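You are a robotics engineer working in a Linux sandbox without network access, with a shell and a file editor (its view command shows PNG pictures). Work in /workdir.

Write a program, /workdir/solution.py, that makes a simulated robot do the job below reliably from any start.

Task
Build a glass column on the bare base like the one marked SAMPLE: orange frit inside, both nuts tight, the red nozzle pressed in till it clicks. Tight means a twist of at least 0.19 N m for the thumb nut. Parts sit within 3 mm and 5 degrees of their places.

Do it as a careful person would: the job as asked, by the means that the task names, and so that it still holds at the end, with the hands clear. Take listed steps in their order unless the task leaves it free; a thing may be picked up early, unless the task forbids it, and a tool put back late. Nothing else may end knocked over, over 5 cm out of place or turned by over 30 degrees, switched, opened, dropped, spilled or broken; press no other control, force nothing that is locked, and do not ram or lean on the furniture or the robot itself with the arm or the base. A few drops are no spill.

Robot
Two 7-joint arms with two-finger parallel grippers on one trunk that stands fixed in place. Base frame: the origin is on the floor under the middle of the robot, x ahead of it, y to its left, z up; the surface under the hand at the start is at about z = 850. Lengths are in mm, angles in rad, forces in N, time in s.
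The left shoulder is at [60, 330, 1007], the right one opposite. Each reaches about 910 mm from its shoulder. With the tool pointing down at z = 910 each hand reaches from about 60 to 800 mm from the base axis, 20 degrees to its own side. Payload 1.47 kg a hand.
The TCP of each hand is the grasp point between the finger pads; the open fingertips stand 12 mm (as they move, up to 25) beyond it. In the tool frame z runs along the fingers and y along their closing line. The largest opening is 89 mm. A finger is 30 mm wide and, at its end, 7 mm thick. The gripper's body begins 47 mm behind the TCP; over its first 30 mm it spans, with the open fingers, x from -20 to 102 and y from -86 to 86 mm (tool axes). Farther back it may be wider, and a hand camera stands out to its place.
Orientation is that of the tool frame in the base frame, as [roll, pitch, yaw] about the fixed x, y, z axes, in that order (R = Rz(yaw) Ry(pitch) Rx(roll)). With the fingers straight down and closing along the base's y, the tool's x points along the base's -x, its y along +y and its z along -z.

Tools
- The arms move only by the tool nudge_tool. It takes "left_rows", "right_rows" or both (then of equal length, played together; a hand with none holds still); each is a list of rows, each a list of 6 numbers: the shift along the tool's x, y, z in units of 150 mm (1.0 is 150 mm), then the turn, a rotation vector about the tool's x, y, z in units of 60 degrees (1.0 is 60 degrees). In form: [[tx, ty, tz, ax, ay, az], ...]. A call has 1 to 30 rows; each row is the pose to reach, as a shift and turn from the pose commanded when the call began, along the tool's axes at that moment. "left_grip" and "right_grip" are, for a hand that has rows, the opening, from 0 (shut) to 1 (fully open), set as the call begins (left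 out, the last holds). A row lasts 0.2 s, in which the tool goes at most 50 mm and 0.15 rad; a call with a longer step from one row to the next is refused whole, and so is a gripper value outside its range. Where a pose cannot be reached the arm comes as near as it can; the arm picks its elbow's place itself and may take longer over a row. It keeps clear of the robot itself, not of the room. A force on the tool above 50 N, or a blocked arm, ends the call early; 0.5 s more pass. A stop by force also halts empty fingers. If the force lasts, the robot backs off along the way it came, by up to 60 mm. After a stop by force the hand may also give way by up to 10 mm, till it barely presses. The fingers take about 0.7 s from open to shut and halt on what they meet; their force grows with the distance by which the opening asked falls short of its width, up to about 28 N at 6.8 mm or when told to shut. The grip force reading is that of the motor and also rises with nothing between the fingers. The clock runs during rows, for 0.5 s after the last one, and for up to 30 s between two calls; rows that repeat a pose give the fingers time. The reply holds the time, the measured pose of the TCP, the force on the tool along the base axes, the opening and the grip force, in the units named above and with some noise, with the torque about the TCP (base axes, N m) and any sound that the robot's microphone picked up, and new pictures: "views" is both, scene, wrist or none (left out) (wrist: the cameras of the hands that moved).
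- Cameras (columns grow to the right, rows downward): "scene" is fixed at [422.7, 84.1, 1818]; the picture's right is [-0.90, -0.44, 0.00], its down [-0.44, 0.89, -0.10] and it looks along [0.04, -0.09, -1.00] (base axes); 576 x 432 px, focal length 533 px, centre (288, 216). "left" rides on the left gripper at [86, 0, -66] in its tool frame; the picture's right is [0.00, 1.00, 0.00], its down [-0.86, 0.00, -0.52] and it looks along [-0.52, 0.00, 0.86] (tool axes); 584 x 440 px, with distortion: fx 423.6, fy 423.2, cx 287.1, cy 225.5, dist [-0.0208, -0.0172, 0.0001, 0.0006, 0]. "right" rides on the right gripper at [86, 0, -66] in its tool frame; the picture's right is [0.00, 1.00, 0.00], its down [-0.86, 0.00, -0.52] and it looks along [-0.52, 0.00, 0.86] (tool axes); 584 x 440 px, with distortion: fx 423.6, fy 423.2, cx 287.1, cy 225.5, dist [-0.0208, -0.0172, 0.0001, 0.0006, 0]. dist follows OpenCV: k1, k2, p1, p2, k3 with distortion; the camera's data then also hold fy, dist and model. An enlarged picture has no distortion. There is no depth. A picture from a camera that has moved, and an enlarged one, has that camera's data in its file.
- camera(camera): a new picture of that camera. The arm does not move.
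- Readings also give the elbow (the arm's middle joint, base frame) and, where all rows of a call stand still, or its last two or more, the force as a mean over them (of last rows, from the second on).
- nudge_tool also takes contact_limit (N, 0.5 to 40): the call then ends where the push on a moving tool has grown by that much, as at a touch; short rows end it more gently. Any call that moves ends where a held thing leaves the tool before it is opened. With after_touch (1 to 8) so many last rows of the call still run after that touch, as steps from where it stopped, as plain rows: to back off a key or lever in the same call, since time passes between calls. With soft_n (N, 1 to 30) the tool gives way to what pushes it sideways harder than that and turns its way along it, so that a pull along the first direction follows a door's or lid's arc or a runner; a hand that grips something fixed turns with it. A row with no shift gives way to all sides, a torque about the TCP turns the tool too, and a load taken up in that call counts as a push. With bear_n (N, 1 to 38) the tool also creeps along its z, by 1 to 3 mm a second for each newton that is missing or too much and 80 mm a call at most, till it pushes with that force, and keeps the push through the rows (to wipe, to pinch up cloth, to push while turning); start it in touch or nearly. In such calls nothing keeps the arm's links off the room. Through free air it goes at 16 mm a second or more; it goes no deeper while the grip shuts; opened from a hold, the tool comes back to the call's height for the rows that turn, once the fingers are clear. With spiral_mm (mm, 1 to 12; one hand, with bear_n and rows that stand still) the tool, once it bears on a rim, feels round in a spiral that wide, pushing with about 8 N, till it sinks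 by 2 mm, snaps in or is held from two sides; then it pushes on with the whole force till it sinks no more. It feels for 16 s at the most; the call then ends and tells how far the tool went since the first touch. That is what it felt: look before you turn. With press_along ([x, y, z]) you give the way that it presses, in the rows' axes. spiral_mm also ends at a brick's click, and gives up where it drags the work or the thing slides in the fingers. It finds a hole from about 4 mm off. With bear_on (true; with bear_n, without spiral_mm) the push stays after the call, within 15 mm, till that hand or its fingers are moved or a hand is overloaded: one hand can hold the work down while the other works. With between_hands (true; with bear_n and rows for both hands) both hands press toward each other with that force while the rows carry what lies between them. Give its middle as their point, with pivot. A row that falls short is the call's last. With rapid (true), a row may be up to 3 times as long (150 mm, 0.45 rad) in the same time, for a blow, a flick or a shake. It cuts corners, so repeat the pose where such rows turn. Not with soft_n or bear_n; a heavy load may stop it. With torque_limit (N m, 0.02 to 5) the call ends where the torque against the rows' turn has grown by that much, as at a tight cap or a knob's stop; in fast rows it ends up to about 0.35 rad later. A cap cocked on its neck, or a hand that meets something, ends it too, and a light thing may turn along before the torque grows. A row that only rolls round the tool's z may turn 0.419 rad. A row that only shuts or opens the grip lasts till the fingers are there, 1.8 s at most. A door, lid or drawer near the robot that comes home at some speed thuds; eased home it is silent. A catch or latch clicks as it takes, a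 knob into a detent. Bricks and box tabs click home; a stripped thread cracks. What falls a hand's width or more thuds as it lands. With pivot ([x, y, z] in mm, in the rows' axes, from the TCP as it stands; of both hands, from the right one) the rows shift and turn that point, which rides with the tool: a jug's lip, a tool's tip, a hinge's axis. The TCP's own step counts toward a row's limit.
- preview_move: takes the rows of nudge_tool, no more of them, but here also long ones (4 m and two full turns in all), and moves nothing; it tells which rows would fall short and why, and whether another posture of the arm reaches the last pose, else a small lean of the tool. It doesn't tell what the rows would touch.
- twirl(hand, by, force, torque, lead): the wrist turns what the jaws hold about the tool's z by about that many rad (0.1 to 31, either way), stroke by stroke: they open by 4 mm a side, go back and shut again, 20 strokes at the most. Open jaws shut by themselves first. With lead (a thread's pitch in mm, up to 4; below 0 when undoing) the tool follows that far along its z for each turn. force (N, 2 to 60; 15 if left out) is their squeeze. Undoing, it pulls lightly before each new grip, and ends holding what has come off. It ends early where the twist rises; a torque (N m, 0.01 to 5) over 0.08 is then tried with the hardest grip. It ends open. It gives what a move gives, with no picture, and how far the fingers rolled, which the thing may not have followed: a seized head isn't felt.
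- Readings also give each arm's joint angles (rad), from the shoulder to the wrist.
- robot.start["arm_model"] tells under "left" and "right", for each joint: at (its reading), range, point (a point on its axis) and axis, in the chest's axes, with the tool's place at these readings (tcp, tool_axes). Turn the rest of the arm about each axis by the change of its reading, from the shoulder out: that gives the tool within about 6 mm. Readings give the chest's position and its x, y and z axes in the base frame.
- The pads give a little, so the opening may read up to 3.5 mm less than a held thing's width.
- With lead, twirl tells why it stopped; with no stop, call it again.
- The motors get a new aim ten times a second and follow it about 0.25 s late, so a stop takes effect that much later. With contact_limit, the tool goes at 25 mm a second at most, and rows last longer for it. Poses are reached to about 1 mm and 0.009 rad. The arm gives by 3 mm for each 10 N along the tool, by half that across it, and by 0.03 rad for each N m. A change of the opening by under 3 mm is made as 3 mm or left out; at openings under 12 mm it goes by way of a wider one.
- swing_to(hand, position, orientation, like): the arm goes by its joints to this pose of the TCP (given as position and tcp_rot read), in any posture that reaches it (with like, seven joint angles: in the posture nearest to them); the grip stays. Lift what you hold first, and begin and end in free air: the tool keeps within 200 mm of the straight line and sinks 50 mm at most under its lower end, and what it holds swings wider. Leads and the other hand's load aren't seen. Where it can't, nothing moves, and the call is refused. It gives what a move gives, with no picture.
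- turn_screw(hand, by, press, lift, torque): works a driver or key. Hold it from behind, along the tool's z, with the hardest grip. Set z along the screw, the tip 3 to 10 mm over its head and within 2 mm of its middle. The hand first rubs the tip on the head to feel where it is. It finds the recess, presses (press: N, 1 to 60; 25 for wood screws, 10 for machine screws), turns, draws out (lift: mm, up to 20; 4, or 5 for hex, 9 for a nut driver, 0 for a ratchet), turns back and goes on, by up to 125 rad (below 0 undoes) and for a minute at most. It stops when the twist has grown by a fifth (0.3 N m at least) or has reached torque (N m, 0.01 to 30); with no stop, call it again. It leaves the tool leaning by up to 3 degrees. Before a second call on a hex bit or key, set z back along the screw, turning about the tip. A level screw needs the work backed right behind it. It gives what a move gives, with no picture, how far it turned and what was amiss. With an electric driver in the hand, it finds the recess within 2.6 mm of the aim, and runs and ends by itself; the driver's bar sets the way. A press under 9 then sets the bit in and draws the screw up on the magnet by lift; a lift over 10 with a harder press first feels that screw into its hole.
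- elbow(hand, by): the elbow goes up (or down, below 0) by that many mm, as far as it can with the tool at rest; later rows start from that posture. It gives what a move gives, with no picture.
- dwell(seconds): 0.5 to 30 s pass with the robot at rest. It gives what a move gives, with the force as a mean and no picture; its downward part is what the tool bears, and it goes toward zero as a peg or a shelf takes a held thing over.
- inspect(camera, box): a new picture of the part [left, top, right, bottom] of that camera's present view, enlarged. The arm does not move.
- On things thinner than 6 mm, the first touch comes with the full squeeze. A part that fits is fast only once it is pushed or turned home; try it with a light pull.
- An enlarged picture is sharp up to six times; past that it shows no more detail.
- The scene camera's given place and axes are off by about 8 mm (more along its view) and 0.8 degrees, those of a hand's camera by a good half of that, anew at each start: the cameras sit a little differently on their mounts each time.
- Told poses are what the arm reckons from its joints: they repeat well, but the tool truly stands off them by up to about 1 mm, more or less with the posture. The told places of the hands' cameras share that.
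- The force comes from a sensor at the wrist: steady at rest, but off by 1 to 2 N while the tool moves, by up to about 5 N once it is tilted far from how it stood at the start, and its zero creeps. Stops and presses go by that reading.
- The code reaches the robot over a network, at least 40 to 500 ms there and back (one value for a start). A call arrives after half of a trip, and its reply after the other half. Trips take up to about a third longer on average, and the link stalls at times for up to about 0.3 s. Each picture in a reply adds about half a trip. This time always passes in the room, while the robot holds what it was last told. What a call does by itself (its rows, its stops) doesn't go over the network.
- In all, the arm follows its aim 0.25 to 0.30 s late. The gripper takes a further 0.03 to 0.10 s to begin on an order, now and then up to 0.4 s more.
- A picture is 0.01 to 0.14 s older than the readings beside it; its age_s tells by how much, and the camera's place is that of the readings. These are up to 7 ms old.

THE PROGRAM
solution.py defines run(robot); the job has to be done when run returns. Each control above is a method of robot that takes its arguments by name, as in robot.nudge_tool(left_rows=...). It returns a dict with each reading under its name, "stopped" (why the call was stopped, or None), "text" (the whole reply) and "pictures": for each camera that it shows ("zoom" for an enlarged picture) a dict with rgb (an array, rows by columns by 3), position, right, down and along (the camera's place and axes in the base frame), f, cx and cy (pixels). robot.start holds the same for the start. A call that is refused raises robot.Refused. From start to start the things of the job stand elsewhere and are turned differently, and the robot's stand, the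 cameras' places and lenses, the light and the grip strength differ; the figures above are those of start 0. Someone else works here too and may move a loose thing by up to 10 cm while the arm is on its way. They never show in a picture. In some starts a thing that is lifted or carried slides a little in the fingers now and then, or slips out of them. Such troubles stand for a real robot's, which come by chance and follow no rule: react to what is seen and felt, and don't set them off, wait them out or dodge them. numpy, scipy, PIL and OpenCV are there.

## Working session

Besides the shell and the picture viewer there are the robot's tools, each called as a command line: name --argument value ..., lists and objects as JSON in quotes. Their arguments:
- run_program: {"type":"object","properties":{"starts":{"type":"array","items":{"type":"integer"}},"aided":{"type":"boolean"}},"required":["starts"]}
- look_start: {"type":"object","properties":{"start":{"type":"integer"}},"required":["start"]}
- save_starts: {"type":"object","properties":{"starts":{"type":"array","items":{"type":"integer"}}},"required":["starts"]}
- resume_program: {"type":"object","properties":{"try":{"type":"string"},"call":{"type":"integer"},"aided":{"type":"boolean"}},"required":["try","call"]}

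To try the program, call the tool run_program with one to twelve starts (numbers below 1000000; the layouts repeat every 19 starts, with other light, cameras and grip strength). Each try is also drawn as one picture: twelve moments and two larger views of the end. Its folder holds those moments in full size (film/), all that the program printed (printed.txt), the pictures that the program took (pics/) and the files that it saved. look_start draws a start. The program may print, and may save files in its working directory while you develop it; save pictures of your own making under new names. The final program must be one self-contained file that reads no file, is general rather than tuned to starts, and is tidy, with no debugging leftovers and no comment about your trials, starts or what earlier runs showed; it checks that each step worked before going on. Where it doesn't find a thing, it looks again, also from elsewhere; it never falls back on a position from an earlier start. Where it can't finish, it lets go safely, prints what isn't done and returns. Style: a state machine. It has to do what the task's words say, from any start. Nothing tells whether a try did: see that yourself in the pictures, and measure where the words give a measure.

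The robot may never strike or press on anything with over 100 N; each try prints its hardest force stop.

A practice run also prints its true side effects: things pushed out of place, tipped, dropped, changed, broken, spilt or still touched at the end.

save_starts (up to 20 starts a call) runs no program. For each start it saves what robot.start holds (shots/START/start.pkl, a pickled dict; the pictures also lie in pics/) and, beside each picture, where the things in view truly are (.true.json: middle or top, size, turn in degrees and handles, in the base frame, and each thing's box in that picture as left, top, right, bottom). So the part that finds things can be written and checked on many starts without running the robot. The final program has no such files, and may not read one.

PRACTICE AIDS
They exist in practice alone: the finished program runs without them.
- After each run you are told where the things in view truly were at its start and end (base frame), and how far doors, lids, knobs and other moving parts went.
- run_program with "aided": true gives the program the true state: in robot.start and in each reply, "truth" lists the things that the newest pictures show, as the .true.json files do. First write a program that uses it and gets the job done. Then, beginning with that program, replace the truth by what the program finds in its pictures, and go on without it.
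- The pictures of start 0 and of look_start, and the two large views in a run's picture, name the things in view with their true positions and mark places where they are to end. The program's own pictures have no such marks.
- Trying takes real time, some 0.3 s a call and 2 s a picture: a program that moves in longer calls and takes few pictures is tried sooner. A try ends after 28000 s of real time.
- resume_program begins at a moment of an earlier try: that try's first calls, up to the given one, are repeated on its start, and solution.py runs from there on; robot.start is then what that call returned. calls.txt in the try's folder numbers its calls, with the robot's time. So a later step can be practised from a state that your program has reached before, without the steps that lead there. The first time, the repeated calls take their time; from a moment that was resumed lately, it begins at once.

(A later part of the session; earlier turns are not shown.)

```bash
cd /workdir; cat src/50_bench.py src/45_near.py src/70_plan.py
```

```text
# ---------------------------------------------------------------------------
# What is known about the bench.
# ---------------------------------------------------------------------------

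TALLEST = 240.0     # what is not known about a place is taken to be this high


def convincing(thing, share=1.0):
    """Glass and steel rods show fewer of their edges than other things do."""
    return thing.score > share * {TUBE: 0.2, BASE: 0.25}.get(thing.kind, 0.35)


def sighted_edge(picture, level):
    """The x of the bench's near edge: where the scene camera's picture turns to the darker floor."""
    view, places = View(picture, Camera()), np.arange(560, 150, -5)
    lines = view.project(lattice(places, np.arange(-400, 400, 5), [level])).reshape(len(places), -1, 2)
    light = np.ma.array(sample(blur(view.rgb, 1), lines).mean(-1), mask=~view.shows(lines))
    light = np.ma.median(light, axis=1)
    return places[12 + np.ma.argmax(light[12:] < 0.85 * light[9:-3])]


class Relief:
    """The height of everything on the bench, as it is and widened by some margins."""

    GRID = Grid(1.0)

    def __init__(self, level, hulls, clutter=None):
        self.ceiling = level + 175      # higher than a finished column
        known = np.full(self.GRID.shape, level, np.float32)
        for corners in sorted(hulls, key=lambda corners: corners[:, 2].max()):
            fill_hull(known, self.GRID.cells(corners)[:, ::-1], corners[:, 2].max())
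        self.layers = [known]
        if clutter is not None:
            for growth in (2, 4, 8):
                self.layers.append(dilate(np.maximum(self.layers[-1], clutter + np.float32(level)), growth))

    def carrying_height(self):
        """A part is carried well clear of everything, but no higher."""
        widened = cv2.dilate(self.layers[-1], np.ones((61, 61), np.uint8))
        return np.clip(widened + 20, self.ceiling - 120, self.ceiling)

    def cells(self, points):
        cells = np.clip(np.rint(self.GRID.cells(points)), 0, np.array(self.GRID.shape) - 1)
        return tuple(cells.astype(int).T)

    def gaps(self, points):
        """How far the points could sink together, for each of the margins."""
        cells = self.cells(points)
        return np.array([(points[:, 2] - layer[cells]).min() for layer in self.layers])

    def crowding(self, points):
        """What it costs to come near things; infinite where a known one is in the way."""
        known, *widened = np.maximum(-self.gaps(points), 0)
        return np.inf if known else (np.sign(widened) + np.divide(widened, 20)) @ [3, 1, 0.3]

    def hides(self, target, eye):
        """Whether something known stands between the eye and the place round the target."""
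        rays = np.linspace(target + lattice(*[(-30, -15, 0, 15, 30)] * 2, [15]), eye, 60)
        return self.gaps(rays.reshape(-1, 3))[0] < 0

    def lift(self, points, carrying):
        """How far the points must rise to be in free air."""
        floor = self.carrying_height[self.cells(points)] if carrying else self.ceiling
        return max((floor - points[:, 2]).max(), 15 - self.gaps(points)[-1])


class Bench:
    def __init__(self):
        self.level = 850.0
        self.near_edge = 0.0
        self.base, self.sample, self.board = (Thing(kind, np.eye(4)) for kind in (BASE, BASE, BOARD))
        self.loose = [Thing(fitting.kind, np.eye(4)) for fitting in FITTINGS]
        self.fitted = []            # the fittings that are done
        self.ring_on_outlet = False
        self.mishaps = []           # the tool poses at which something went wrong
        self.clutter = np.full(Relief.GRID.shape, TALLEST, np.float32)     # of unknown things
        self.skyline = self.relief()

    def part(self, kind):
        """A loose part of that kind. One that lies askew goes first, while there is more room."""
        return max((part for part in self.loose if part.kind is kind),
                   key=lambda part: (part.score > 0, part.tilt))

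    def next_fitting(self):
        if not (self.fitted or self.ring_on_outlet) and self.part(OUTLET).tilt < 3 * DEG:
            return RING_ON_OUTLET
        return FITTINGS[len(self.fitted)]

    def host(self, fitting):
        return self.part(OUTLET) if fitting is RING_ON_OUTLET else self.base

    def seat(self, fitting):
        """The pose in which a part is to rest, straight under the place where it enters."""
        host = self.host(fitting).pose
        entrance = apply(host, fitting.seat + fitting.entry * Z)
        return pose(entrance - fitting.entry * Z, turn(azimuth_of(host[:3, 0]) * Z))

    def hulls(self, without=()):
        shapes = [(self.base, assembly(self.fitted)), (self.sample, assembly(FITTINGS))]
        shapes += [(thing, thing.kind.solid) for thing in (self.board, *self.loose)]
        return [hull for thing, solid in shapes if thing.score and thing not in without
                for hull in solid.hulls(thing.pose)]

    def relief(self, without=()):
        return Relief(self.level, self.hulls(without), self.clutter)

    def candidates(self, kind, views):
        """Things of that kind that the views show, resting on what has been found so far."""
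        ground = Relief(self.level, self.hulls())

        def hover(kind, place):
            points = apply(place, kind.solid.skin)
            return max(ground.gaps(points)[0], 0) + min(points[:, 2].min() - self.level, 0)

        def lies_free(thing):
            points = apply(thing.pose, kind.solid.skin)
            return np.mean(points[:, 2] > ground.layers[0][ground.cells(points)]) > 0.4

        spots = colour_spots(kind, views, self.level)[:10 if kind.colour == "black" else 6]
        return filter(lies_free, [recognise(kind, spot, views, hover) for spot in spots])

    def is_sample(self, base, views):
        """A column is the one that stood there before; else the sample has what ours still lacks."""
        for known in (self.base, self.sample):
            if length(base.middle - known.middle) < 40:
                return known is self.sample
        lacking = FITTINGS[4 if len(self.fitted) < 4 else -1]
        return colour_share(lacking.kind.colour, lacking.kind.solid,
                            base.pose @ pose(lacking.seat), views) > 0.2

    @staticmethod
    def assign(things, candidates):
        """Give each thing the best candidate of its kind whose place no other one takes up."""
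        for found in sorted(candidates, key=lambda found: -found.score):
            taken = any(thing.score and length(flat(thing.middle - found.middle)) < 12
                        for thing in things)
            wanted = [thing for thing in things if thing.kind is found.kind and not thing.score]
            if wanted and not taken and convincing(found, 0.65):
                wanted[0].pose, wanted[0].score = found.pose, found.score

    def sight_base(self, views):
        """Refine the base's pose; it counts as missing unless the last view shows it."""
        base = self.base
        solid = assembly(self.fitted[:2])
        for fitting in self.fitted:
            if fitting.kind is INLET:       # it hides the rest, and all that follows goes onto it
                solid = INLET.solid.moved(fitting.seat)
        guess = pose(flat(base.middle) + (self.level + PLATE.half[2]) * Z,
                     turn(azimuth_of(base.pose[:3, 0]) * Z))
        guess = track(solid, guess, views, may_turn=True, farthest=12)
        base.pose, _ = fit_edges(solid, guess, views, leeway(5, 1.5, 0.003, 0.1))
        base.score = edge_support(solid, base.pose, views[-1:])
        base.score *= convincing(base, 0.8)

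    def sight_part(self, part, views):
        """Refine a loose part's pose; it counts as missing unless the last view shows it."""
        kind = part.kind
        guess = track(kind.solid, part.pose, views, may_turn=not kind.round or part.tilt > 10 * DEG)
        part.pose = right_way_up(kind, refit(kind, guess, views).pose, views)
        gap = Relief(self.level, self.hulls(self.loose)).gaps(apply(part.pose, kind.solid.skin))[0]
        if abs(gap) < 4:
            part.pose = refit(kind, shifted(part.pose, -gap * Z), views, rise=0.03).pose
        part.score = edge_support(kind.solid, part.pose, views[-1:])
        part.score *= convincing(part)

    def take_stock(self, views, elsewhere=()):
        """Find everything anew, but for parts that are known to be elsewhere."""
        parts = [part for part in self.loose if part not in elsewhere]
        things = (self.board, self.base, self.sample, *parts)
        board, base, model, *unmoved = [
            refit(thing.kind, thing.pose, views_of(thing.kind, thing.middle, views)) for thing in things]
        for thing in things:
            thing.score = 0.0
        self.assign([self.board], [board, *find_slabs(BOARD, views, self.level)])
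        bases = [base, model, *find_slabs(BASE, views, self.level)]
        self.assign([self.sample], [base for base in bases if self.is_sample(base, views)])
        self.assign([self.base], [base for base in bases if not self.is_sample(base, views)])
        if self.base.score:
            near, found = views_of(BASE, self.base.middle, views), (self.base.pose, self.base.score)
            self.sight_base(near[::-1])
            if not self.base.score:     # its top is out of these views
                self.base.pose, self.base.score = found
            self.base.pose = max((self.base.pose, self.base.pose @ turning(np.pi * Z)),
                                 key=lambda place: edge_support(assembly(self.fitted), place, near))
        for round_ones in (False, True):
            group = [part for part in parts if part.kind.round == round_ones]
            self.assign(group, unmoved + [found for kind in dict.fromkeys(part.kind for part in group)
                                          for found in self.candidates(kind, views)])

    def map_clutter(self, views):
        """Carve out the space through which bare bench or known things were seen."""
        grid, levels = Grid(5.0), self.level + np.arange(10, TALLEST + 1, 10)
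        bare = grid.gather(views, [view.mask("bench") for view in views], [self.level])[0]
        top = bare > 0.7 * grid.gather(views, [view.clear for view in views], [self.level])[0] + 0.1
        row, column = np.argwhere(ndimage.binary_opening(top, iterations=4)).min(0, initial=999) + 2
        tiles = (grid.point((row, column), self.level)
                 + 100 * (lattice(range(7), range(13), [0])[:, None] + lattice((0, 1), (0, 1), [0])))
        on_bench, empty = [view.silhouette(tiles, 1) for view in views], []
        for view, telling in zip(views, on_bench):
            edges = np.hypot(*[length(slope) for slope in view.slopes]) > 5 * GRAIN
            known = view.silhouette(self.hulls(), 7)
            other = (ndimage.binary_opening(~view.mask("bench")) | edges) & telling & view.clear & ~known
            other = ndimage.binary_fill_holes(dilate(np.uint8(other), 4))       # glass shows only its rim
            empty.append(telling & (known | ~other))
        free, seen = (grid.gather(views, images, levels) for images in (empty, on_bench))
        stacked = np.logical_and.accumulate(free <= 0.3 * seen + 0.1).sum(0)
        stacked[:row + 2] = stacked[:, :column + 2] = 0
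        solid = dilate(np.uint8(stacked > 4), 2) * (stacked > 1)      # shadows and stains stay low
        self.clutter = np.kron(10 * stacked * solid, np.ones((5, 5))).astype(np.float32)
        self.skyline = self.relief()


# ---------------------------------------------------------------------------
# Looking from close by at things whose places are roughly known.
# ---------------------------------------------------------------------------

def track(solid, guess, views, may_turn, farthest=7):
    """Roughly where a thing is now that may have been pushed a little over the bench."""
    shifts = lattice(*[np.arange(-farthest, farthest + 0.1)] * 2, [0])
    yaws = (0, -3, 3, -6, 6, -9, 9) if may_turn else (0,)
    scans = [scan_edges(solid, nudged(guess, np.r_[0, 0, 0, yaw * DEG * Z]), views, shifts)
             for yaw in yaws]
    return max(scans, key=lambda scan: scan[1])[0]


def right_way_up(kind, place, views):
    """The pose, or else the one upside down: the main piece of a part looks the same in both."""
    def evidence(place):
        return sum(edge_counts(kind.solid, place, view) @ (1, -0.3, 0) for view in views) / len(views)

    over = place @ pose(2 * kind.solid.pieces[0].corners.mean(0), turn(np.pi * X))
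    over = refit(kind, over, views).pose
    return over if not kind.reversible and evidence(over) > evidence(place) + 4 else place


def fit_in_hand(load, view):
    """A held thing's pose in the tool frame. It can only slide and turn between the pads.

    One picture hardly tells its distance, so a slide is taken to be as nearly plumb as may be.
    """
    tool, solid, views = view.tool, load.kind.solid, [view.uncovered()]
    held, closing, axes = tool @ load.pose, tool[:3, 1], np.kron(np.eye(2), tool[:3, :3])
    firmness = axes @ np.diag(1 / np.array([1.0, 0.3, 1.0, 0.003, 0.03, 0.003]) ** 2) @ axes.T
    pinch = apply(inverse(load.pose), np.clip(load.middle, -10, (10, 0, tip_reach(load.width) - 5)))

    def ray(place):
        return unit(place[:3, 3] - view.pose[:3, 3])

    def fit(guess):
        depth = np.r_[ray(guess), 0, 0, 0]
        return fit_edges(solid, guess, views, firmness + 20 * np.outer(depth, depth), 1.5)

    def slide(place):
        return apply(place, pinch) - apply(held, pinch)

    def likelihood(place, score):
        return (score - 0.04 * length(flat(slide(place)))
                - 0.3 * abs(slide(place) @ ray(held)) / solid.radius)

    slides = lattice(np.arange(-14, 14.1, 0.5), (-5, 0, 5)) @ [np.cross(ray(held), closing), ray(held)]
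    scans = sorted((scan_edges(solid, nudged(held, np.r_[0, 0, 0, pitch * DEG * closing]), views, slides)
                    for pitch in range(-24, 25, 6)), key=lambda scan: -scan[1])
    place, score = fit(held)
    sideways = ray(place) * (10, 10, 1)
    kept = shifted(place, -ray(place) * (slide(place) @ sideways) / (ray(place) @ sideways)), score
    seen, _ = max([kept] + [fit(guess) for guess, _ in scans[:3]], key=lambda fit: fit[1])
    slid = max((fit(shifted(seen, depth * ray(seen))) for depth in range(-10, 11)),
               key=lambda fit: likelihood(*fit))
    place, score = slid if likelihood(*slid) > likelihood(*kept) + 0.03 else kept
    return dataclasses.replace(load, pose=inverse(tool) @ place, score=score)


def fit_on_host(fitting, host, views):
    """The part at its seat, or wherever it has stuck on the way down to it."""
    kind = fitting.kind
    seat = host @ pose(fitting.seat)
    heights = lattice([0], [0], np.arange(-6 if kind is NUT else 0, fitting.entry + 1))
    guesses = [scan_edges(kind.solid, seat, views, heights)]
    if kind is RING:        # it can hang askew on the top of the spigot
        perches = [seat @ turning(azimuth * DEG * Z) @ pose((tilt / 10, 0, 11), turn(tilt * DEG * Y))
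                   for azimuth, tilt in lattice(range(0, 360, 15), range(13, 60, 9))]
        scans = [scan_edges(kind.solid, perch, views, lattice(*[(-1, 0, 1)] * 3)) for perch in perches]
        guesses += sorted(scans, key=lambda scan: -scan[1])[:3]
    seated = refit(kind, seat, views, 1.5)
    stuck = max((refit(kind, guess, views, 1.5) for guess, _ in guesses), key=lambda thing: thing.score)
    if kind is FRIT:        # the glass veils its edges, but not its colour
        seated.pose = seat
        for thing in (seated, stuck):
            thing.score = colour_share("orange in glass", kind.solid, thing.pose, views)
    seen = stuck if stuck.score > seated.score + 0.03 else seated
    return Thing(kind, right_way_up(kind, seen.pose, views), seen.score)


# ---------------------------------------------------------------------------
# Choosing a hand, a grip and a place to take a part to.
# ---------------------------------------------------------------------------

@dataclasses.dataclass
class Transfer:
    arm: Arm
    load: Load
    source: np.ndarray      # the part's pose where it is taken
    goal: np.ndarray        # the part's pose where it is to rest
    direct: bool            # onto the column, rather than to a better place on the bench


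@functools.lru_cache(maxsize=None)
def grips(kind):
    """Ways to hold the kind, each with its cost, the cheapest first."""
    tip, ways = tip_reach(kind.width), []

    def add(cost, position, rotation, width=kind.width):
        ways.append((cost, Load(kind, pose(position, rotation), width=width)))

    for degrees in range(-175, 181, 5):
        pitch = degrees * DEG
        rotation = turn(-pitch * Y) @ turn(np.pi * X)
        up = rotation[:, 2]
        cost = 3 * abs(pitch) + 2 * (pitch != 0) + (pitch < 0)
        if degrees in (0, 20, -20, 35, -35, 50, -50, 60, 75, 90):
            low_corner = np.array([-15 * np.sign(pitch), 0, tip])
            pinch = np.array([-10 * np.sign(pitch), 0, tip - 5])
            for rank, level in enumerate(kind.tip_levels):
                add(cost + rank, pinch + ((low_corner - pinch) @ up - level) * up, rotation)
        for aside, depth in lattice((0, -10, 10), (5, 2)):
            add(cost + 13 - depth, (aside, 0, tip - depth) - (kind.tip_levels[0] + 5) * up, rotation)
    if not kind.round:      # a block that lies on its side is taken by its thickness
        slab = kind.solid.pieces[0]
        for roll, pitch, end in lattice((-90, 90), (0, -25, 25, -45, 45), (-29, 29)):
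            rotation = turn(pitch * DEG * Y) @ turn(roll * DEG * X)
            pinched = slab.middle + (end, -3 * np.sign(roll), 0)
            add(20 + abs(pitch) / 10, tip * Z - rotation @ pinched, rotation, 2 * slab.half[2])
    return sorted(ways, key=lambda way: way[0])


def variants(kind, place):
    """The poses that leave a thing of that kind looking the same."""
    if not kind.round:
        return [place, place @ turning(np.pi * Z)]
    place = place @ turning(azimuth_of(place[2, :3]) * Z) if abs(place[2, 2]) < 0.99 else place
    return [place @ turning(flip * Y) @ turning(spin * DEG * Z)
            for flip in (0, np.pi)[:1 + kind.reversible] for spin in range(0, 360, 15)]


class Planner:
    """Weighs transfers of one part against the bench as it is now."""

    def __init__(self, bench, arms, part, fitting):
        self.bench, self.arms, self.part, self.fitting = bench, arms, part, fitting
        self.kind = part.kind
        self.relief = bench.relief(without=[part])
        self.surroundings = bench.relief(without=[part, bench.host(fitting)])

    def roomy_opening(self, arm, load, tool):
        """The widest opening round the part that leaves the fingers room."""
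        def gap(extra):
            return self.relief.gaps(arm.bulk(tool, load.width + extra))[0]

        enough = min(gap(0) - 0.3, 1)
        return load.width + next((extra for extra in (14, 10, 7) if gap(extra + 4) > enough), 4)

    def wariness(self, tool):
        """What it costs to go about it in a way that has failed before."""
        misses = [step_between(mishap, tool) for mishap in self.bench.mishaps]
        return sum(4 * np.exp(-(length(miss[:2]) / 60) ** 2 - (length(miss[3:]) / 0.3) ** 2)
                   for miss in misses)

    def rod_cost(self, points):
        """What it costs to come near the rods, or worse, to be wedged between the nuts on them."""
        x, y, z = apply(inverse(self.bench.base.pose), points).T
        apart = np.hypot(abs(x) - ROD_X, y)[z < ROD_TOP + 1].min(initial=50)
        return 4 * max(NUT.width / 2 + 4 - apart, 0) if self.kind is NOZZLE else 0.7 * max(7 - apart, 0)

    def pick_cost(self, arm, load, tool):
        return (arm.reach.strain(backed_off(tool)) / 10 + self.wariness(tool)
                + self.relief.crowding(arm.free_way(tool, load.width + 5)))

    def set_down_cost(self, arm, load, tool):
        return self.pick_cost(arm, load, shifted(tool, 4 * Z) if arm.load else tool)

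    def insert_cost(self, arm, load, tool):
        low = shifted(tool, (self.fitting.slide if arm.load else self.fitting.release) * Z)
        shut, opened = (arm.bulk(low, load.width + extra) for extra in (0, 6))
        if load.width != self.kind.width or self.relief.gaps(shut)[0] < 0:
            return np.inf
        return (arm.reach.strain(arm.raised(tool, load.width, load)) + self.wariness(tool)
                + self.rod_cost(opened) + self.surroundings.crowding(opened))

    def cheapest(self, arm, load, places, cost):
        """The least cost of holding the part so at one of the places, and that place."""
        tools = np.array(places) @ inverse(load.pose)
        lowest = tools[:, 2, 3] + (tools[:, 2, :3] @ hand(round(load.width)).corners.T).min(1)
        above = lowest > self.bench.level - (6 if arm.load else 1.5)
        tools, places = tools[above], np.array(places)[above]
        strains = arm.reach.strain(tools) + 3 * abs(tools[:, 2, 1])
        least, best = np.inf, None
        for index in np.argsort(strains):
            total = strains[index] + (cost(arm, load, tools[index]) if strains[index] < least else 0)
            if total < least:
                least, best = total, places[index]
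        return least, best

    def best(self, sources, goals, direct):
        """The cheapest transfer from one of the sources, or else from the hand, to one of the goals."""
        holds = ([(cost, load, arm) for cost, load in grips(self.kind) for arm in self.arms]
                 if sources else [(0, arm.load, arm) for arm in self.arms if arm.load])
        least, best = np.inf, None
        for cost, load, arm in holds:
            if cost >= least:
                break
            picking, source = self.cheapest(arm, load, sources, self.pick_cost) if sources else (0, None)
            if cost + picking < least:
                putting, goal = self.cheapest(arm, load, goals,
                                              self.insert_cost if direct else self.set_down_cost)
                if cost + picking + putting < least:
                    least, best = cost + picking + putting, Transfer(arm, load, source, goal, direct)
        return best

    def free_spots(self):
        """The roomiest places on the bench that both hands reach."""
        level = self.bench.level
        room = cv2.distanceTransform(np.uint8(self.relief.layers[1] < level + 1), cv2.DIST_L2, 5)
        spots = lattice(self.bench.near_edge + np.arange(60, 300, 15), np.arange(-240, 241, 15), [level])
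        farthest = np.max([length(flat(spots - arm.reach.shoulder)) for arm in self.arms], axis=0)
        room = room[tuple(Relief.GRID.cells(spots).astype(int).T)]
        worth = (np.minimum(room, 70) - 0.5 * np.maximum(farthest - 620, 0)
                 - 1000 * (room < self.kind.solid.radius + 3))
        return spots[np.argsort(-worth)[:3]]

    def resting_places(self, tilt):
        """Poses on the free spots, tilted by that rotation vector or by its opposite."""
        height = -apply(turning(tilt), self.kind.solid.corners)[:, 2].min()
        return [pose(spot + height * Z, turn(yaw * DEG * Z) @ turn(side * tilt))
                for spot in self.free_spots for yaw in range(0, 360, 30) for side in (-1, 1)]

    def to_column(self, sources):
        return self.best(sources, variants(self.kind, self.bench.seat(self.fitting)), True)

    def to_bench(self, sources):
        """Stand the part up, or lean it so that it falls that way; else lay it half way there."""
        tilts = [0 * X, 90 * DEG * Y] if self.kind.round else [0 * X, 50 * DEG * X, 90 * DEG * Y]
        if self.kind is NOZZLE:     # it hardly stands on its stem
            tilts.reverse()
        transfers = (self.best(sources, self.resting_places(tilt), False) for tilt in tilts)
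        return next(filter(None, transfers), None)

    def choose(self, regrip=False):
        held = any(arm.load for arm in self.arms)
        sources = [] if held else variants(self.kind, self.part.pose)
        return (regrip and self.to_bench(sources)) or self.to_column(sources) or self.to_bench(sources)
```

```bash
cd /workdir; cat src/35_find.py; cat /tmp/c.py /tmp/t.py
```

```text
# ---------------------------------------------------------------------------
# Finding things in pictures taken from several sides.
# ---------------------------------------------------------------------------

class Grid:
    """Square cells over all that the hands can reach; x runs down the rows, y along them."""

    LOW, SIZE = np.array([100.0, -650.0]), np.array([900, 1300])

    def __init__(self, step):
        self.step = step
        self.shape = tuple(int(n) for n in self.SIZE / step)
        self.first = self.LOW + step / 2

    def cells(self, points):
        return (points[..., :2] - self.first) / self.step

    def point(self, cell, level):
        return np.r_[self.first + self.step * np.asarray(cell), level]

    def gather(self, views, images, levels):
        """For each level and cell, the sum over the views of what the images show there."""
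        total = np.zeros((len(levels), *self.shape), np.float32)
        rows, columns = np.ogrid[:self.shape[0], :self.shape[1]]
        for view, image in zip(views, images):
            image = np.float32(image & view.clear)
            for layer, level in zip(total, levels):
                warp = view.lens @ inverse(view.pose)[:3] @ [
                    [0, self.step, self.first[0]], [self.step, 0, self.first[1]],
                    [0, 0, level], [0, 0, 1]]
                ahead = warp[2, 0] * columns > -warp[2, 1] * rows - warp[2, 2]
                layer += ahead * cv2.warpPerspective(image, warp, self.shape[::-1],
                                                     flags=cv2.INTER_LINEAR | cv2.WARP_INVERSE_MAP)
        return total


def views_of(kind, middle, views, most=6):
    """The nearest views that show the whole of a thing at that place."""
    radius = 15 if kind is TUBE else 0.8 * kind.solid.radius
    outline = middle + radius * np.array([0 * X, X, -X, Y, -Y])
    shares = [view.shows(view.project(outline)).mean() for view in views]
    least = 1 if shares.count(1) >= 3 else 0.5
    return sorted([view for view, share in zip(views, shares) if share >= least],
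                  key=lambda view: view.pixel_mm(middle))[:most]


def colour_spots(kind, views, bench_level):
    """Places where the views agree on a patch of the kind's colour and size, the best first."""
    grid, glass = Grid(2.5), kind is TUBE
    levels = bench_level + (np.arange(6, 84, 9) if glass else np.arange(3, 48, 4))
    masks = [view.mask(kind.colour) for view in views]
    voters = [mask | view.mask("bench") if glass else view.clear
              for view, mask in zip(views, masks)]
    votes = grid.gather(views, masks, levels) / (grid.gather(views, voters, levels) + 1)
    size = (5 if glass else 0.35 * kind.solid.radius) / grid.step
    plan = votes.mean(0) if glass else (votes ** 2).max(0)
    contrast = blur(plan, size) - blur(plan, 2.5 * size)
    peaks = np.argwhere((contrast == ndimage.maximum_filter(contrast, int(3 * size) + 2))
                        & (contrast > 0.05))
    spots, reach = [], int(2.5 * size)
    for i, j in sorted(peaks, key=lambda peak: -contrast[tuple(peak)]):
        column = votes[:, max(i - reach, 0):i + reach + 1, max(j - reach, 0):j + reach + 1]
        level = np.average(levels, weights=(column ** 3).sum((1, 2)) ** 3 + 1e-9)
        spots.append(grid.point((i, j), level))
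    halves = [] if kind.round else itertools.combinations(spots[:4], 2)     # a block may be half hidden
    return [(a + b) / 2 for a, b in halves if length(a - b) < 1.5 * kind.solid.radius] + spots


def colour_patch(kind, middle, view):
    """The pixels of the kind's colour round a place, and which of them are not cut off."""
    radius = (kind.solid.radius + 8) / view.pixel_mm(middle)
    centre = view.project(middle)
    corner = np.maximum(centre - radius, 0).astype(int)
    window = tuple(slice(low, low + int(2 * radius) + 2) for low in corner[::-1])
    mask = ndimage.binary_opening(view.mask(kind.colour)[window])
    labels = ndimage.label(mask)[0][mask]
    pixels = np.argwhere(mask)[:, ::-1] + corner
    apart = length(pixels - centre)
    near = np.bincount(labels[apart < 0.6 * radius], minlength=labels.max(initial=0) + 1)
    keep = (near[labels] > max(0.2 * near.max(), 15)) & (apart < radius)
    whole = (apart < radius - 1.5) & ndimage.binary_erosion(view.clear[window], iterations=2)[mask]
    return pixels[keep], whole[keep]


def outline_planes(kind, middle, view):
    """Planes of sight that graze the kind's colour patch, with their weights."""
    ways = np.array([heading(a)[:2] for a in np.arange(20) * np.pi / 10])
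    pixels, whole = colour_patch(kind, middle, view)
    if not len(pixels):
        return np.zeros((len(ways), 3)), np.zeros(len(ways))
    outmost = np.argmax(pixels @ ways.T, axis=0)
    return (view.planes(pixels[outmost] + 0.3 * ways, ways) @ view.pose[:3, :3].T,
            1.0 * whole[outmost])


def attitudes(kind):
    """Rotations that sample the ways in which the kind may lie."""
    if kind.round:
        return [turn(yaw * DEG * Z) @ turn(tilt * DEG * Y)
                for tilt in range(0, 91 if kind.reversible else 181, 45)
                for yaw in range(0, 360 if tilt % 180 else 1, 45)]
    leans = [roll * DEG * X for roll in range(0, 360, 45)] + [side * 90 * DEG * Y for side in (-1, 1)]
    return [turn(yaw * DEG * Z) @ turn(lean) for lean in leans for yaw in range(0, 180, 45)]


def squaring(place):
    """The least turn that sets one of the pose's axes plumb."""
    axis = place[:3, np.argmax(abs(place[2, :3]))]
    return swing(axis * np.sign(axis[2]), Z)


def outline_fits(kind, middle, views):
    """Poses at which the kind's outline matches its colour patches, with their mean miss in mm."""
    planes, weights = zip(*[outline_planes(kind, middle, view) for view in views])
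    offsets = np.concatenate([p @ view.pose[:3, 3] for p, view in zip(planes, views)])
    planes, weights = np.vstack(planes), np.concatenate(weights)
    fits = []
    for rotation in attitudes(kind) if weights.mean() > 0.3 else ():
        place = pose(middle, rotation)
        firmness = leeway(10, 10, 0.002 if length(squaring(place)) < DEG else 0.15, 0.3)
        for slack in np.geomspace(10, 1.5, 9):
            corners = apply(place, kind.solid.corners)
            touching = corners[np.argmax(corners @ planes.T, axis=0)]
            miss = (touching * planes).sum(1) - offsets
            trust = weights / (1 + (miss / slack) ** 2) ** 2 / len(views)
            slope = np.c_[planes, np.cross(touching - place[:3, 3], planes)]
            place = nudged(place, -np.linalg.solve(slope.T * trust @ slope + firmness,
                                                   slope.T @ (trust * miss)))
        fits.append((place, np.average(np.minimum(abs(miss), 4), weights=weights)))
    distinct = []
    for place, miss in sorted(fits, key=lambda fit: fit[1]):
        if miss < 3.3 and not any(alike(kind, place, other) for other, _ in distinct):
            distinct.append((place, miss))
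    return distinct


def alike(kind, a, b):
    """Whether two poses put the kind in about the same attitude."""
    along = a[:3, 2] @ b[:3, 2]
    return ((abs(along) if kind.reversible else along) > np.cos(8 * DEG)
            and (kind.round or abs(a[:3, 0] @ b[:3, 0]) > np.cos(8 * DEG)))


def refit(kind, guess, views, span=2.5, rise=1.5):
    """The thing near a guessed pose; one that stands nearly square is taken to stand square."""
    place, score = fit_edges(kind.solid, guess, views, leeway(5, rise, 0.1, 0.1), span)
    if length(squaring(place)) < (8 if kind.round else 4) * DEG:
        square = nudged(place, np.r_[0, 0, 0, squaring(place)])
        place, score = fit_edges(kind.solid, square, views, leeway(5, rise, 1e-4, 0.1), 1.0)
    return Thing(kind, place, score)


def recognise(kind, middle, views, hover):
    """The thing that best explains the views of a place.

    hover(kind, pose) tells how far a thing would be from resting on anything.
    """
    views = views_of(kind, middle, views)
    best = Thing(kind, pose(middle))
    if len(views) < 2:
        return best
    fits = outline_fits(kind, middle, views)
    if kind.round:
        fits.append((pose(middle), 0.0 if kind is TUBE else 1.0))
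    else:                       # shaded sides make a block look tilted
        fits += [(nudged(place, np.r_[0, 0, 0, squaring(place)]), miss) for place, miss in fits[:3]]
    shifts = lattice(*[np.arange(-6, 6.1, 1.5)] * 2, [0])
    guesses = []
    for place, miss in fits:
        if abs(hover(kind, place)) > 2:
            place = shifted(place, -hover(kind, place) * Z)
        place, score = scan_edges(kind.solid, place, views, shifts)
        guesses.append((score - 0.04 * miss, miss, place))
    for _, miss, guess in sorted(guesses, key=lambda guess: -guess[0])[:4]:
        thing = refit(kind, guess, views)
        thing.score -= (0.04 * miss + 0.01 * thing.tilt + 0.05 * length(squaring(thing.pose))
                        + 0.04 * max(abs(hover(kind, thing.pose)) - 2.5, 0))
        best = max(best, thing, key=lambda thing: thing.score)
    return best


def find_slabs(kind, views, bench_level):
    """Plates of that kind lying on the bench, told by their rims: the rest may be covered."""
    grid, half = Grid(2.5), kind.solid.pieces[0].half
    top = [bench_level + 1.5 * half[2]]
    votes = (grid.gather(views, [view.mask(kind.colour) for view in views], top)[0]
             / (grid.gather(views, [view.clear for view in views], top)[0] + 0.5))
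    offsets = grid.step * lattice(*[np.arange(-55, 56)] * 2, [0])
    best, yaws = np.zeros((2, *grid.shape))
    for yaw in np.arange(0, 180, 3) * DEG:
        depth = (half - abs(offsets @ turn(yaw * Z)))[:, :2].min(1).reshape(111, 111)
        rim, beyond = abs(depth - 5) < 5, abs(depth + 6) < 5
        score = cv2.filter2D(votes, -1, rim / rim.sum() - beyond / beyond.sum())
        best, yaws = np.maximum(best, score), np.where(score > best, yaw, yaws)
    slabs = []
    for cell in np.argwhere((best == ndimage.maximum_filter(best, 45)) & (best > 0.25)):
        guess = pose(grid.point(cell, bench_level + half[2]), turn(yaws[tuple(cell)] * Z))
        slabs.append(refit(kind, guess, views_of(kind, guess[:3, 3], views), 4))
    return slabs
exec(open('/workdir/dev/off.py').read())
import json
R=Run('046_start137'); j=R.job(85)
def V(name,opening):
    p=json.load(open(f'/workdir/runs/045_start137/pics/{name}.json')); p['rgb']=np.array(Image.open(f'/workdir/runs/045_start137/pics/{name}.png').convert('RGB'))
    side=name.split('_')[1]; arm=j.arms[side=='right']
    n=[c for c in R.looks(1,100) if side in R.rep[c]['pictures']][0]; a=View(R.pic(n)[1],arm.camera); off=apply(inverse(a.tool),R.rep[n][side+'_position'])
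    return View(p,arm.camera,apply(View(p,arm.camera).tool,off),fingers(opening).hulls(np.eye(4)))
exec(open('/tmp/c.py').read())
_Dev.echo=True
vs=[V('106_right',89),V('109_right',89)]; h=j.host; j.bench.sight_part(h,vs); s=fit_on_host(j.fitting,h.pose,vs)
j.part.pose=s.pose; j.part.score=s.score; j.placed=False
print(j.bench.next_fitting().kind.name)
Image.fromarray(np.hstack([support_image(v,t.kind.solid,t.pose,size=360) for t in (h,s) for v in vs])).save('/workdir/v/a.png')
```

```bash
cd /workdir; cat src/60_arm.py; cat dev/build.py dev/ed.py
```

```text
# ---------------------------------------------------------------------------
# The arms.
# ---------------------------------------------------------------------------

FULL_OPENING = 88.9
HOVER = 35.0                            # the hand takes its last look at a part from this far off
GIVE = np.array([0.15, 0.15, 0.3])      # mm for each newton, along the tool's axes


class Setback(Exception):
    """A step did not go as it should."""


def hanging(position, azimuth):
    """The tool pointing down, with its camera on that side."""
    return pose(position, turn(azimuth * Z) @ turn(np.pi * X))


def overlooking(tool, place):
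    """The tool set upright over a place, so that its camera sees it past the fingers."""
    return hanging(place + HOVER * Z, azimuth_of(tool[:3, 1]) + np.pi / 2)


def backed_off(tool, distance=HOVER):
    """The pose after the open fingers have slid off a part by the steepest way."""
    return shifted(tool, distance * unit(Z - tool[2, 1] * tool[:3, 1]))


def looking(target, distance, azimuth, elevation, roll=0.0):
    """The tool pose from which its camera looks at the target."""
    along = heading(azimuth) * np.cos(elevation) - Z * np.sin(elevation)
    right = turn(roll * along) @ heading(azimuth + np.pi / 2)
    camera = pose(target - distance * along, np.c_[right, np.cross(along, right), along])
    return camera @ inverse(MOUNT)


class Reach:
    """The geometry of an arm, and the posture that suits each pose of its tool.

    Each joint turns the axis of the joint before it into that of the joint after it.
    """

    # The lengths of the upper arm, the forearm and the hand, each with its offset to the side.
    UPPER, FORE, HAND = (293.0, 52.5), (342.5, -77.5), (247.0, -76.0)
    TOO_AWKWARD = 100.0

    def __init__(self, model, chest):
        self.shoulder = np.add(chest, model["point"][0])
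        self.senses = np.resize([model["axis"][0][2], 1], 7)    # one arm mirrors the other
        self.limits = np.array(model["range"]).T
        self.limits[:, 5] = -1.3, 2.6                           # beyond, the hand meets the forearm

    @staticmethod
    def limb(size, way, hinge):
        return size[0] * way + size[1] * np.cross(hinge, way)

    def place(self, posture):
        """The tool's pose, and the middles of the forearm's bulges."""
        axes = [Y, Z]
        for joint in posture * self.senses:
            axes.append(revolve(axes[-2], axes[-1], joint))
        upper_way, elbow_hinge, fore_way, wrist_hinge, way, side = axes[3:]
        elbow = self.shoulder + self.limb(self.UPPER, upper_way, elbow_hinge)
        forearm = self.limb(self.FORE, fore_way, elbow_hinge)
        position = elbow + forearm + self.limb(self.HAND, way, wrist_hinge)
        bulges = np.array([(0.3, -75), (0.3, 75), (0.7, -35), (0.7, 35), (1, -20), (1, 20)])
        return (pose(position, np.c_[np.cross(way, side), -side, way]),
                elbow + bulges @ [forearm, elbow_hinge])

    def postures(self, tool):
        """The elbow-up postures for a pose, or for each of several, and how awkward they are."""
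        side, way, position = -tool[..., None, :3, 1], tool[..., None, :3, 2], tool[..., None, :3, 3]
        wrist_hinge = revolve(side, way, np.arange(-165, 166, 6) * DEG)
        span = position - self.limb(self.HAND, way, wrist_hinge) - self.shoulder
        stretch, toward = length(span), unit(span)
        upper, fore = np.hypot(*self.UPPER), np.hypot(*self.FORE)
        rise, dip = (np.arccos(np.clip((stretch ** 2 + a ** 2 - b ** 2) / (2 * stretch * a), -1, 1))
                     + np.arctan(abs(size[1] / size[0]))
                     for a, b, size in ((upper, fore, self.UPPER), (fore, upper, self.FORE)))
        across = np.cross(wrist_hinge, toward)
        sine = dot(wrist_hinge, toward) / np.tan(dip) / np.maximum(length(across), 1e-6)
        upward = np.sign(across[..., 2])
        over = revolve(upward[..., None] * unit(across), toward, upward * np.arcsin(np.clip(sine, -1, 1)))
        elbow_hinge = np.cross(over, toward)
        upper_way, fore_way = revolve(toward, elbow_hinge, -rise), revolve(toward, elbow_hinge, dip)
        shoulder_hinge = unit(np.cross(Z, upper_way))
        shoulder_hinge *= np.sign(dot(shoulder_hinge, elbow_hinge))[..., None]
        axes = (Y, Z, shoulder_hinge, upper_way, elbow_hinge, fore_way, wrist_hinge, way, side)
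        joints = np.stack([angle_about(axis, a, b) for a, axis, b in zip(axes, axes[1:], axes[2:])], -1)
        room = np.minimum(joints - self.limits[0], self.limits[1] - joints)
        room[..., 3] = np.minimum(upper + fore + 6 - stretch, stretch - 230) / 100
        swivel = angle(elbow_hinge, np.cross(Z, toward))
        strain = (3 * (np.maximum(0.9 - room, 0) ** 2).sum(-1) + swivel ** 2
                  + joints[..., 2::2] ** 2 @ [0.5, 0.1, 0.1])
        from_other_arm = length(flat(span) + 2 * self.shoulder * Y)
        faults = np.maximum([abs(sine) - 0.95, 0.15 - room.min(-1), swivel - 0.8,
                             1 - from_other_arm / 265], 0).sum(0)
        return joints * self.senses, strain + self.TOO_AWKWARD * (np.sign(faults) + faults)

    def posture(self, tool):
        postures, strains = self.postures(tool)
        return postures[strains.argmin()]

    def strain(self, tool):
        """How awkward a pose is, or each of several; infinite if it is out of reach."""
        lean, least = angle(tool[..., :3, 2], -Z), self.postures(tool)[1].min(-1)
        return np.where((lean < 100 * DEG) & (least < self.TOO_AWKWARD), least + 1.5 * lean, np.inf)

    def eased(self, tool):
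        """The pose, leaning away from the shoulder as far as it must to be in reach."""
        axis = unit(np.cross(tool[:3, 2], tool[:3, 3] - self.shoulder))
        leaning = (nudged(tool, np.r_[0, 0, 0, lean * DEG * axis]) for lean in range(45))
        return next((tool for tool in leaning if self.strain(tool) < np.inf), tool)


class Link:
    """The robot, with its latest readings and the sounds that it has heard."""

    def __init__(self, robot):
        self.robot, self.reply, self.heard = robot, robot.start, ""

    def call(self, control, **arguments):
        try:
            self.reply = getattr(self.robot, control)(**arguments)
        except self.robot.Refused as refusal:
            raise Setback(f"the robot refused a call: {refusal}") from refusal
        self.heard += str(self.reply.get("heard", ""))

    @property
    def heard_click(self):
        return "snap" in self.heard or "click" in self.heard


class Arm:
    def __init__(self, link, side, bench):
        self.link, self.side, self.bench = link, side, bench
        self.reach = Reach(link.reply["arm_model"][side], link.reply["chest position"])
        self.sign = np.sign(self.reach.shoulder[1])
        self.camera = Camera()
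        self.load = None

    def read(self, name):
        return np.array(self.link.reply[f"{self.side}_{name}"], float)

    @property
    def pose(self):
        rotation = Rotation.from_euler("xyz", self.read("tcp_rot")).as_matrix()
        return pose(self.read("position"), rotation)

    @property
    def posture(self):
        return self.read("joint angles")

    @property
    def opening(self):
        return float(self.read("grip_width"))

    @property
    def force(self):
        return self.read("ft_force")

    def bulk(self, tool, opening, load=None):
        """Points on the outside of the hand, its load and the forearm."""
        bulges = self.reach.place(self.reach.posture(tool))[1]
        points = [apply(tool, hand(round(opening)).skin), *bulges[:, None] + BULGE.corners]
        if load:
            points.append(apply(tool @ load.pose, load.kind.solid.skin))
        return np.vstack(points)

    def raised(self, tool, opening, load):
        """The pose straight above at which the hand and its load are clear of everything."""
        return shifted(tool, max(self.bench.skyline.lift(self.bulk(tool, opening, load), load), 0) * Z)

    def nudge(self, steps, **options):
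        """Play poses given in the present tool frame. Tells whether a limit asked for ended it."""
        rows = [np.r_[step[:3, 3] / 150, turn_vector(step[:3, :3]) / (60 * DEG)].tolist()
                for step in steps]
        self.link.call("nudge_tool", **{f"{self.side}_rows": rows}, **options)
        return bool(self.link.reply["stopped"])

    def follow(self, corners, step, **options):
        """Go from pose to pose in straight lines. Tells whether the hand was stopped."""
        poses = [self.pose]
        for corner in corners:
            start, whole = poses[-1], step_between(poses[-1], corner)
            count = int(max(length(whole[:3]) / step, length(whole[3:]) / 0.14)) + 1
            poses += [nudged(start, share * whole) for share in np.arange(1, count + 1) / count]
        stopped = any(self.nudge(inverse(self.pose) @ poses[first:first + 30], **options)
                      for first in range(1, len(poses), 30))
        miss = step_between(self.pose, poses[-1])
        if not stopped and (length(miss[:3]) > 10 or length(miss[3:]) > 0.1):
            raise Setback(f"the {self.side} hand fell short of a pose")
        return stopped

    def move(self, *corners, step=40, **options):
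        if self.follow(corners, step, **options):
            raise Setback(f"the {self.side} hand was {self.link.reply['stopped']}")

    def creep(self, target):
        """Move slowly where room is tight; nothing should be touched."""
        self.move(target, step=10, contact_limit=5)

    def feel(self, target, force=3.0):
        """Move toward a pose in short steps. Tells whether something was touched."""
        step = max(length(target[:3, 3] - self.pose[:3, 3]) / 29, 1.5)
        return self.follow([target], step, contact_limit=force)

    def shift(self, by):
        self.nudge([pose(by @ self.pose[:3, :3])] * 2)

    def settle(self, target):
        """Aim again till the hand stands well over the pose. Small steps tend to overshoot."""
        for _ in range(4):
            miss = step_between(self.pose, target)
            if length(miss[:2]) < 0.4 and abs(miss[2]) < 1.5 and length(miss[3:]) < 0.01:
                break
            self.creep(nudged(self.pose, miss * (0.6 if length(miss[:3]) < 2 else 1)))

    def free_way(self, tool, opening):
        """Points that the hand passes on its way to and from a pose."""
        return np.vstack([self.bulk(shifted(tool, 1.5 * Z), opening), self.bulk(backed_off(tool), opening)])

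    def rise(self):
        """Go straight up into free air."""
        above = self.raised(self.pose, self.opening, self.load)
        if above[2, 3] > self.pose[2, 3] + 3:
            self.move(self.reach.eased(above), step=12)

    def way_to(self, posture, carrying):
        """The poses passed as the joints go to a posture, and the heights at which these are free."""
        way = np.array([self.reach.place(between)[0] for between in np.linspace(self.posture, posture, 9)])
        lifts = [self.bench.skyline.lift(self.bulk(tool, self.opening, self.load), carrying) for tool in way]
        return way, way[:, 2, 3] + lifts

    def carry(self, posture):
        way, free = self.way_to(posture, carrying=True)
        way[:, 2, 3] = np.maximum(way[:, 2, 3], ndimage.maximum_filter1d(free, 3))
        self.move(*map(self.reach.eased, way), step=24)

    def swing(self, posture, carrying):
        way, free = self.way_to(posture, carrying)
        heights = way[:, 2, 3]
        sag = np.linspace(heights[0], heights[-1], len(way)) - heights
        way[:, 2, 3] = np.maximum(heights, max(free) + max(sag))
        first, last = self.reach.eased(way[0]), self.reach.eased(way[-1])
        if first[2, 3] > self.pose[2, 3] + 6:
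            self.move(first, step=24)
        self.link.call("swing_to", hand=self.side, position=last[:3, 3].tolist(), like=posture.tolist(),
                       orientation=Rotation.from_matrix(last[:3, :3]).as_euler("xyz").tolist())
        if self.link.reply["stopped"]:
            raise Setback(f"the {self.side} hand was {self.link.reply['stopped']}")

    def travel(self, target):
        """Go over everything on the bench to a pose, or to free air above it.

        Swinging by the joints keeps the elbow up. A load is carried slowly ahead of each swing,
        unless the wrist is too straight to follow a line.
        """
        self.rise()
        start, end = self.posture, self.reach.posture(self.reach.eased(target))
        strides = [0.7, 0.7, 1, 1, 0.5, 0.5, 1.6] if self.load else [0.7, 0.7, 1, 1, 1, 1, 6]
        for posture in np.linspace(start, end, int(max(abs(end - start) / strides)) + 2)[1:]:
            carrying = self.load and min(self.posture[5], posture[5]) > 0.7
            if carrying:
                self.carry(posture)
            self.swing(posture, carrying)

    def park(self):
        place = hanging(self.reach.shoulder + [160, 220 * self.sign, 145], 0)
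        if length(flat(place[:3, 3] - self.pose[:3, 3])) > 20:
            self.travel(place)

    def grip(self, opening):
        """Closing fingers overshoot, so they are given time to come to rest."""
        self.nudge([np.eye(4)] * (4 if opening < self.opening else 1),
                   **{f"{self.side}_grip": float(np.clip(opening / FULL_OPENING, 0, 1))})

    def bear(self, force, shifts=(0 * X,) * 4, **options):
        """Push straight down, at rest or while going through some shifts."""
        self.nudge([pose(shift @ self.pose[:3, :3]) for shift in shifts],
                   bear_n=force, press_along=(-self.pose[2, :3]).tolist(), **options)

    def relax(self, idle_force):
        """Give way to what pushes on the hand, so that it doesn't jump when the fingers open."""
        axes = self.pose[:3, :3]
        push = (self.force - idle_force) @ axes
        if length(push) > 2:
            self.shift(axes @ (GIVE * push))

    def look(self):
        self.nudge([np.eye(4)], views="wrist")
        covers = fingers(round(self.opening)).hulls(np.eye(4)) + (self.load.hulls() if self.load else [])
        return View(self.link.reply["pictures"][self.side], self.camera, self.read("position"), covers)
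"""build.py [final | RUN CALL | mode=n,n ... cap=N]"""
import glob,sys,pickle
s=''.join(open(f).read() for f in sorted(glob.glob('/workdir/src/*.py')))
A=[a for a in sys.argv[1:] if '=' not in a]
if A!=['final']:
    s+=open('/workdir/dev/hooks.py').read()
    if A:
        sn=pickle.load(open(f'/workdir/runs/{A[0]}/rec.pkl','rb'))[1]; s+=f'_RESUME=({A[1]},{sn[int(A[1])]!r})\n'
    for k,v in (a.split('=') for a in sys.argv[1:] if '=' in a):
        if k=='cap': s+=f'_CAP={v}\n'
        else:
            for n in v.split(','): s+=f"_MODES[{tuple(pickle.load(open(f'/workdir/shots/{n}/start.pkl','rb'))['left_position'])}]={k!r}\n"
open('/workdir/solution.py','w').write(s); compile(s,'s','exec')
def sub(name,*pairs):
    import glob
    p=glob.glob(f'/workdir/src/{name}*')[0] if name[0].isdigit() else name; s=open(p).read()
    for a,b in zip(pairs[::2],pairs[1::2]):
        assert s.count(a)==1,(s.count(a),a)
        s=s.replace(a,b)
    open(p,'w').write(s)
def cut(name,a,b,new):
    """replace from a up to (not including) b"""
    import glob
    p=glob.glob(f'/workdir/src/{name}*')[0] if name[0].isdigit() else name; s=open(p).read()
    assert s.count(a)==1,(s.count(a),a)
    i=s.index(a); j=s.index(b,i+1) if b else len(s)
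    open(p,'w').write(s[:i]+new+s[j:])
```

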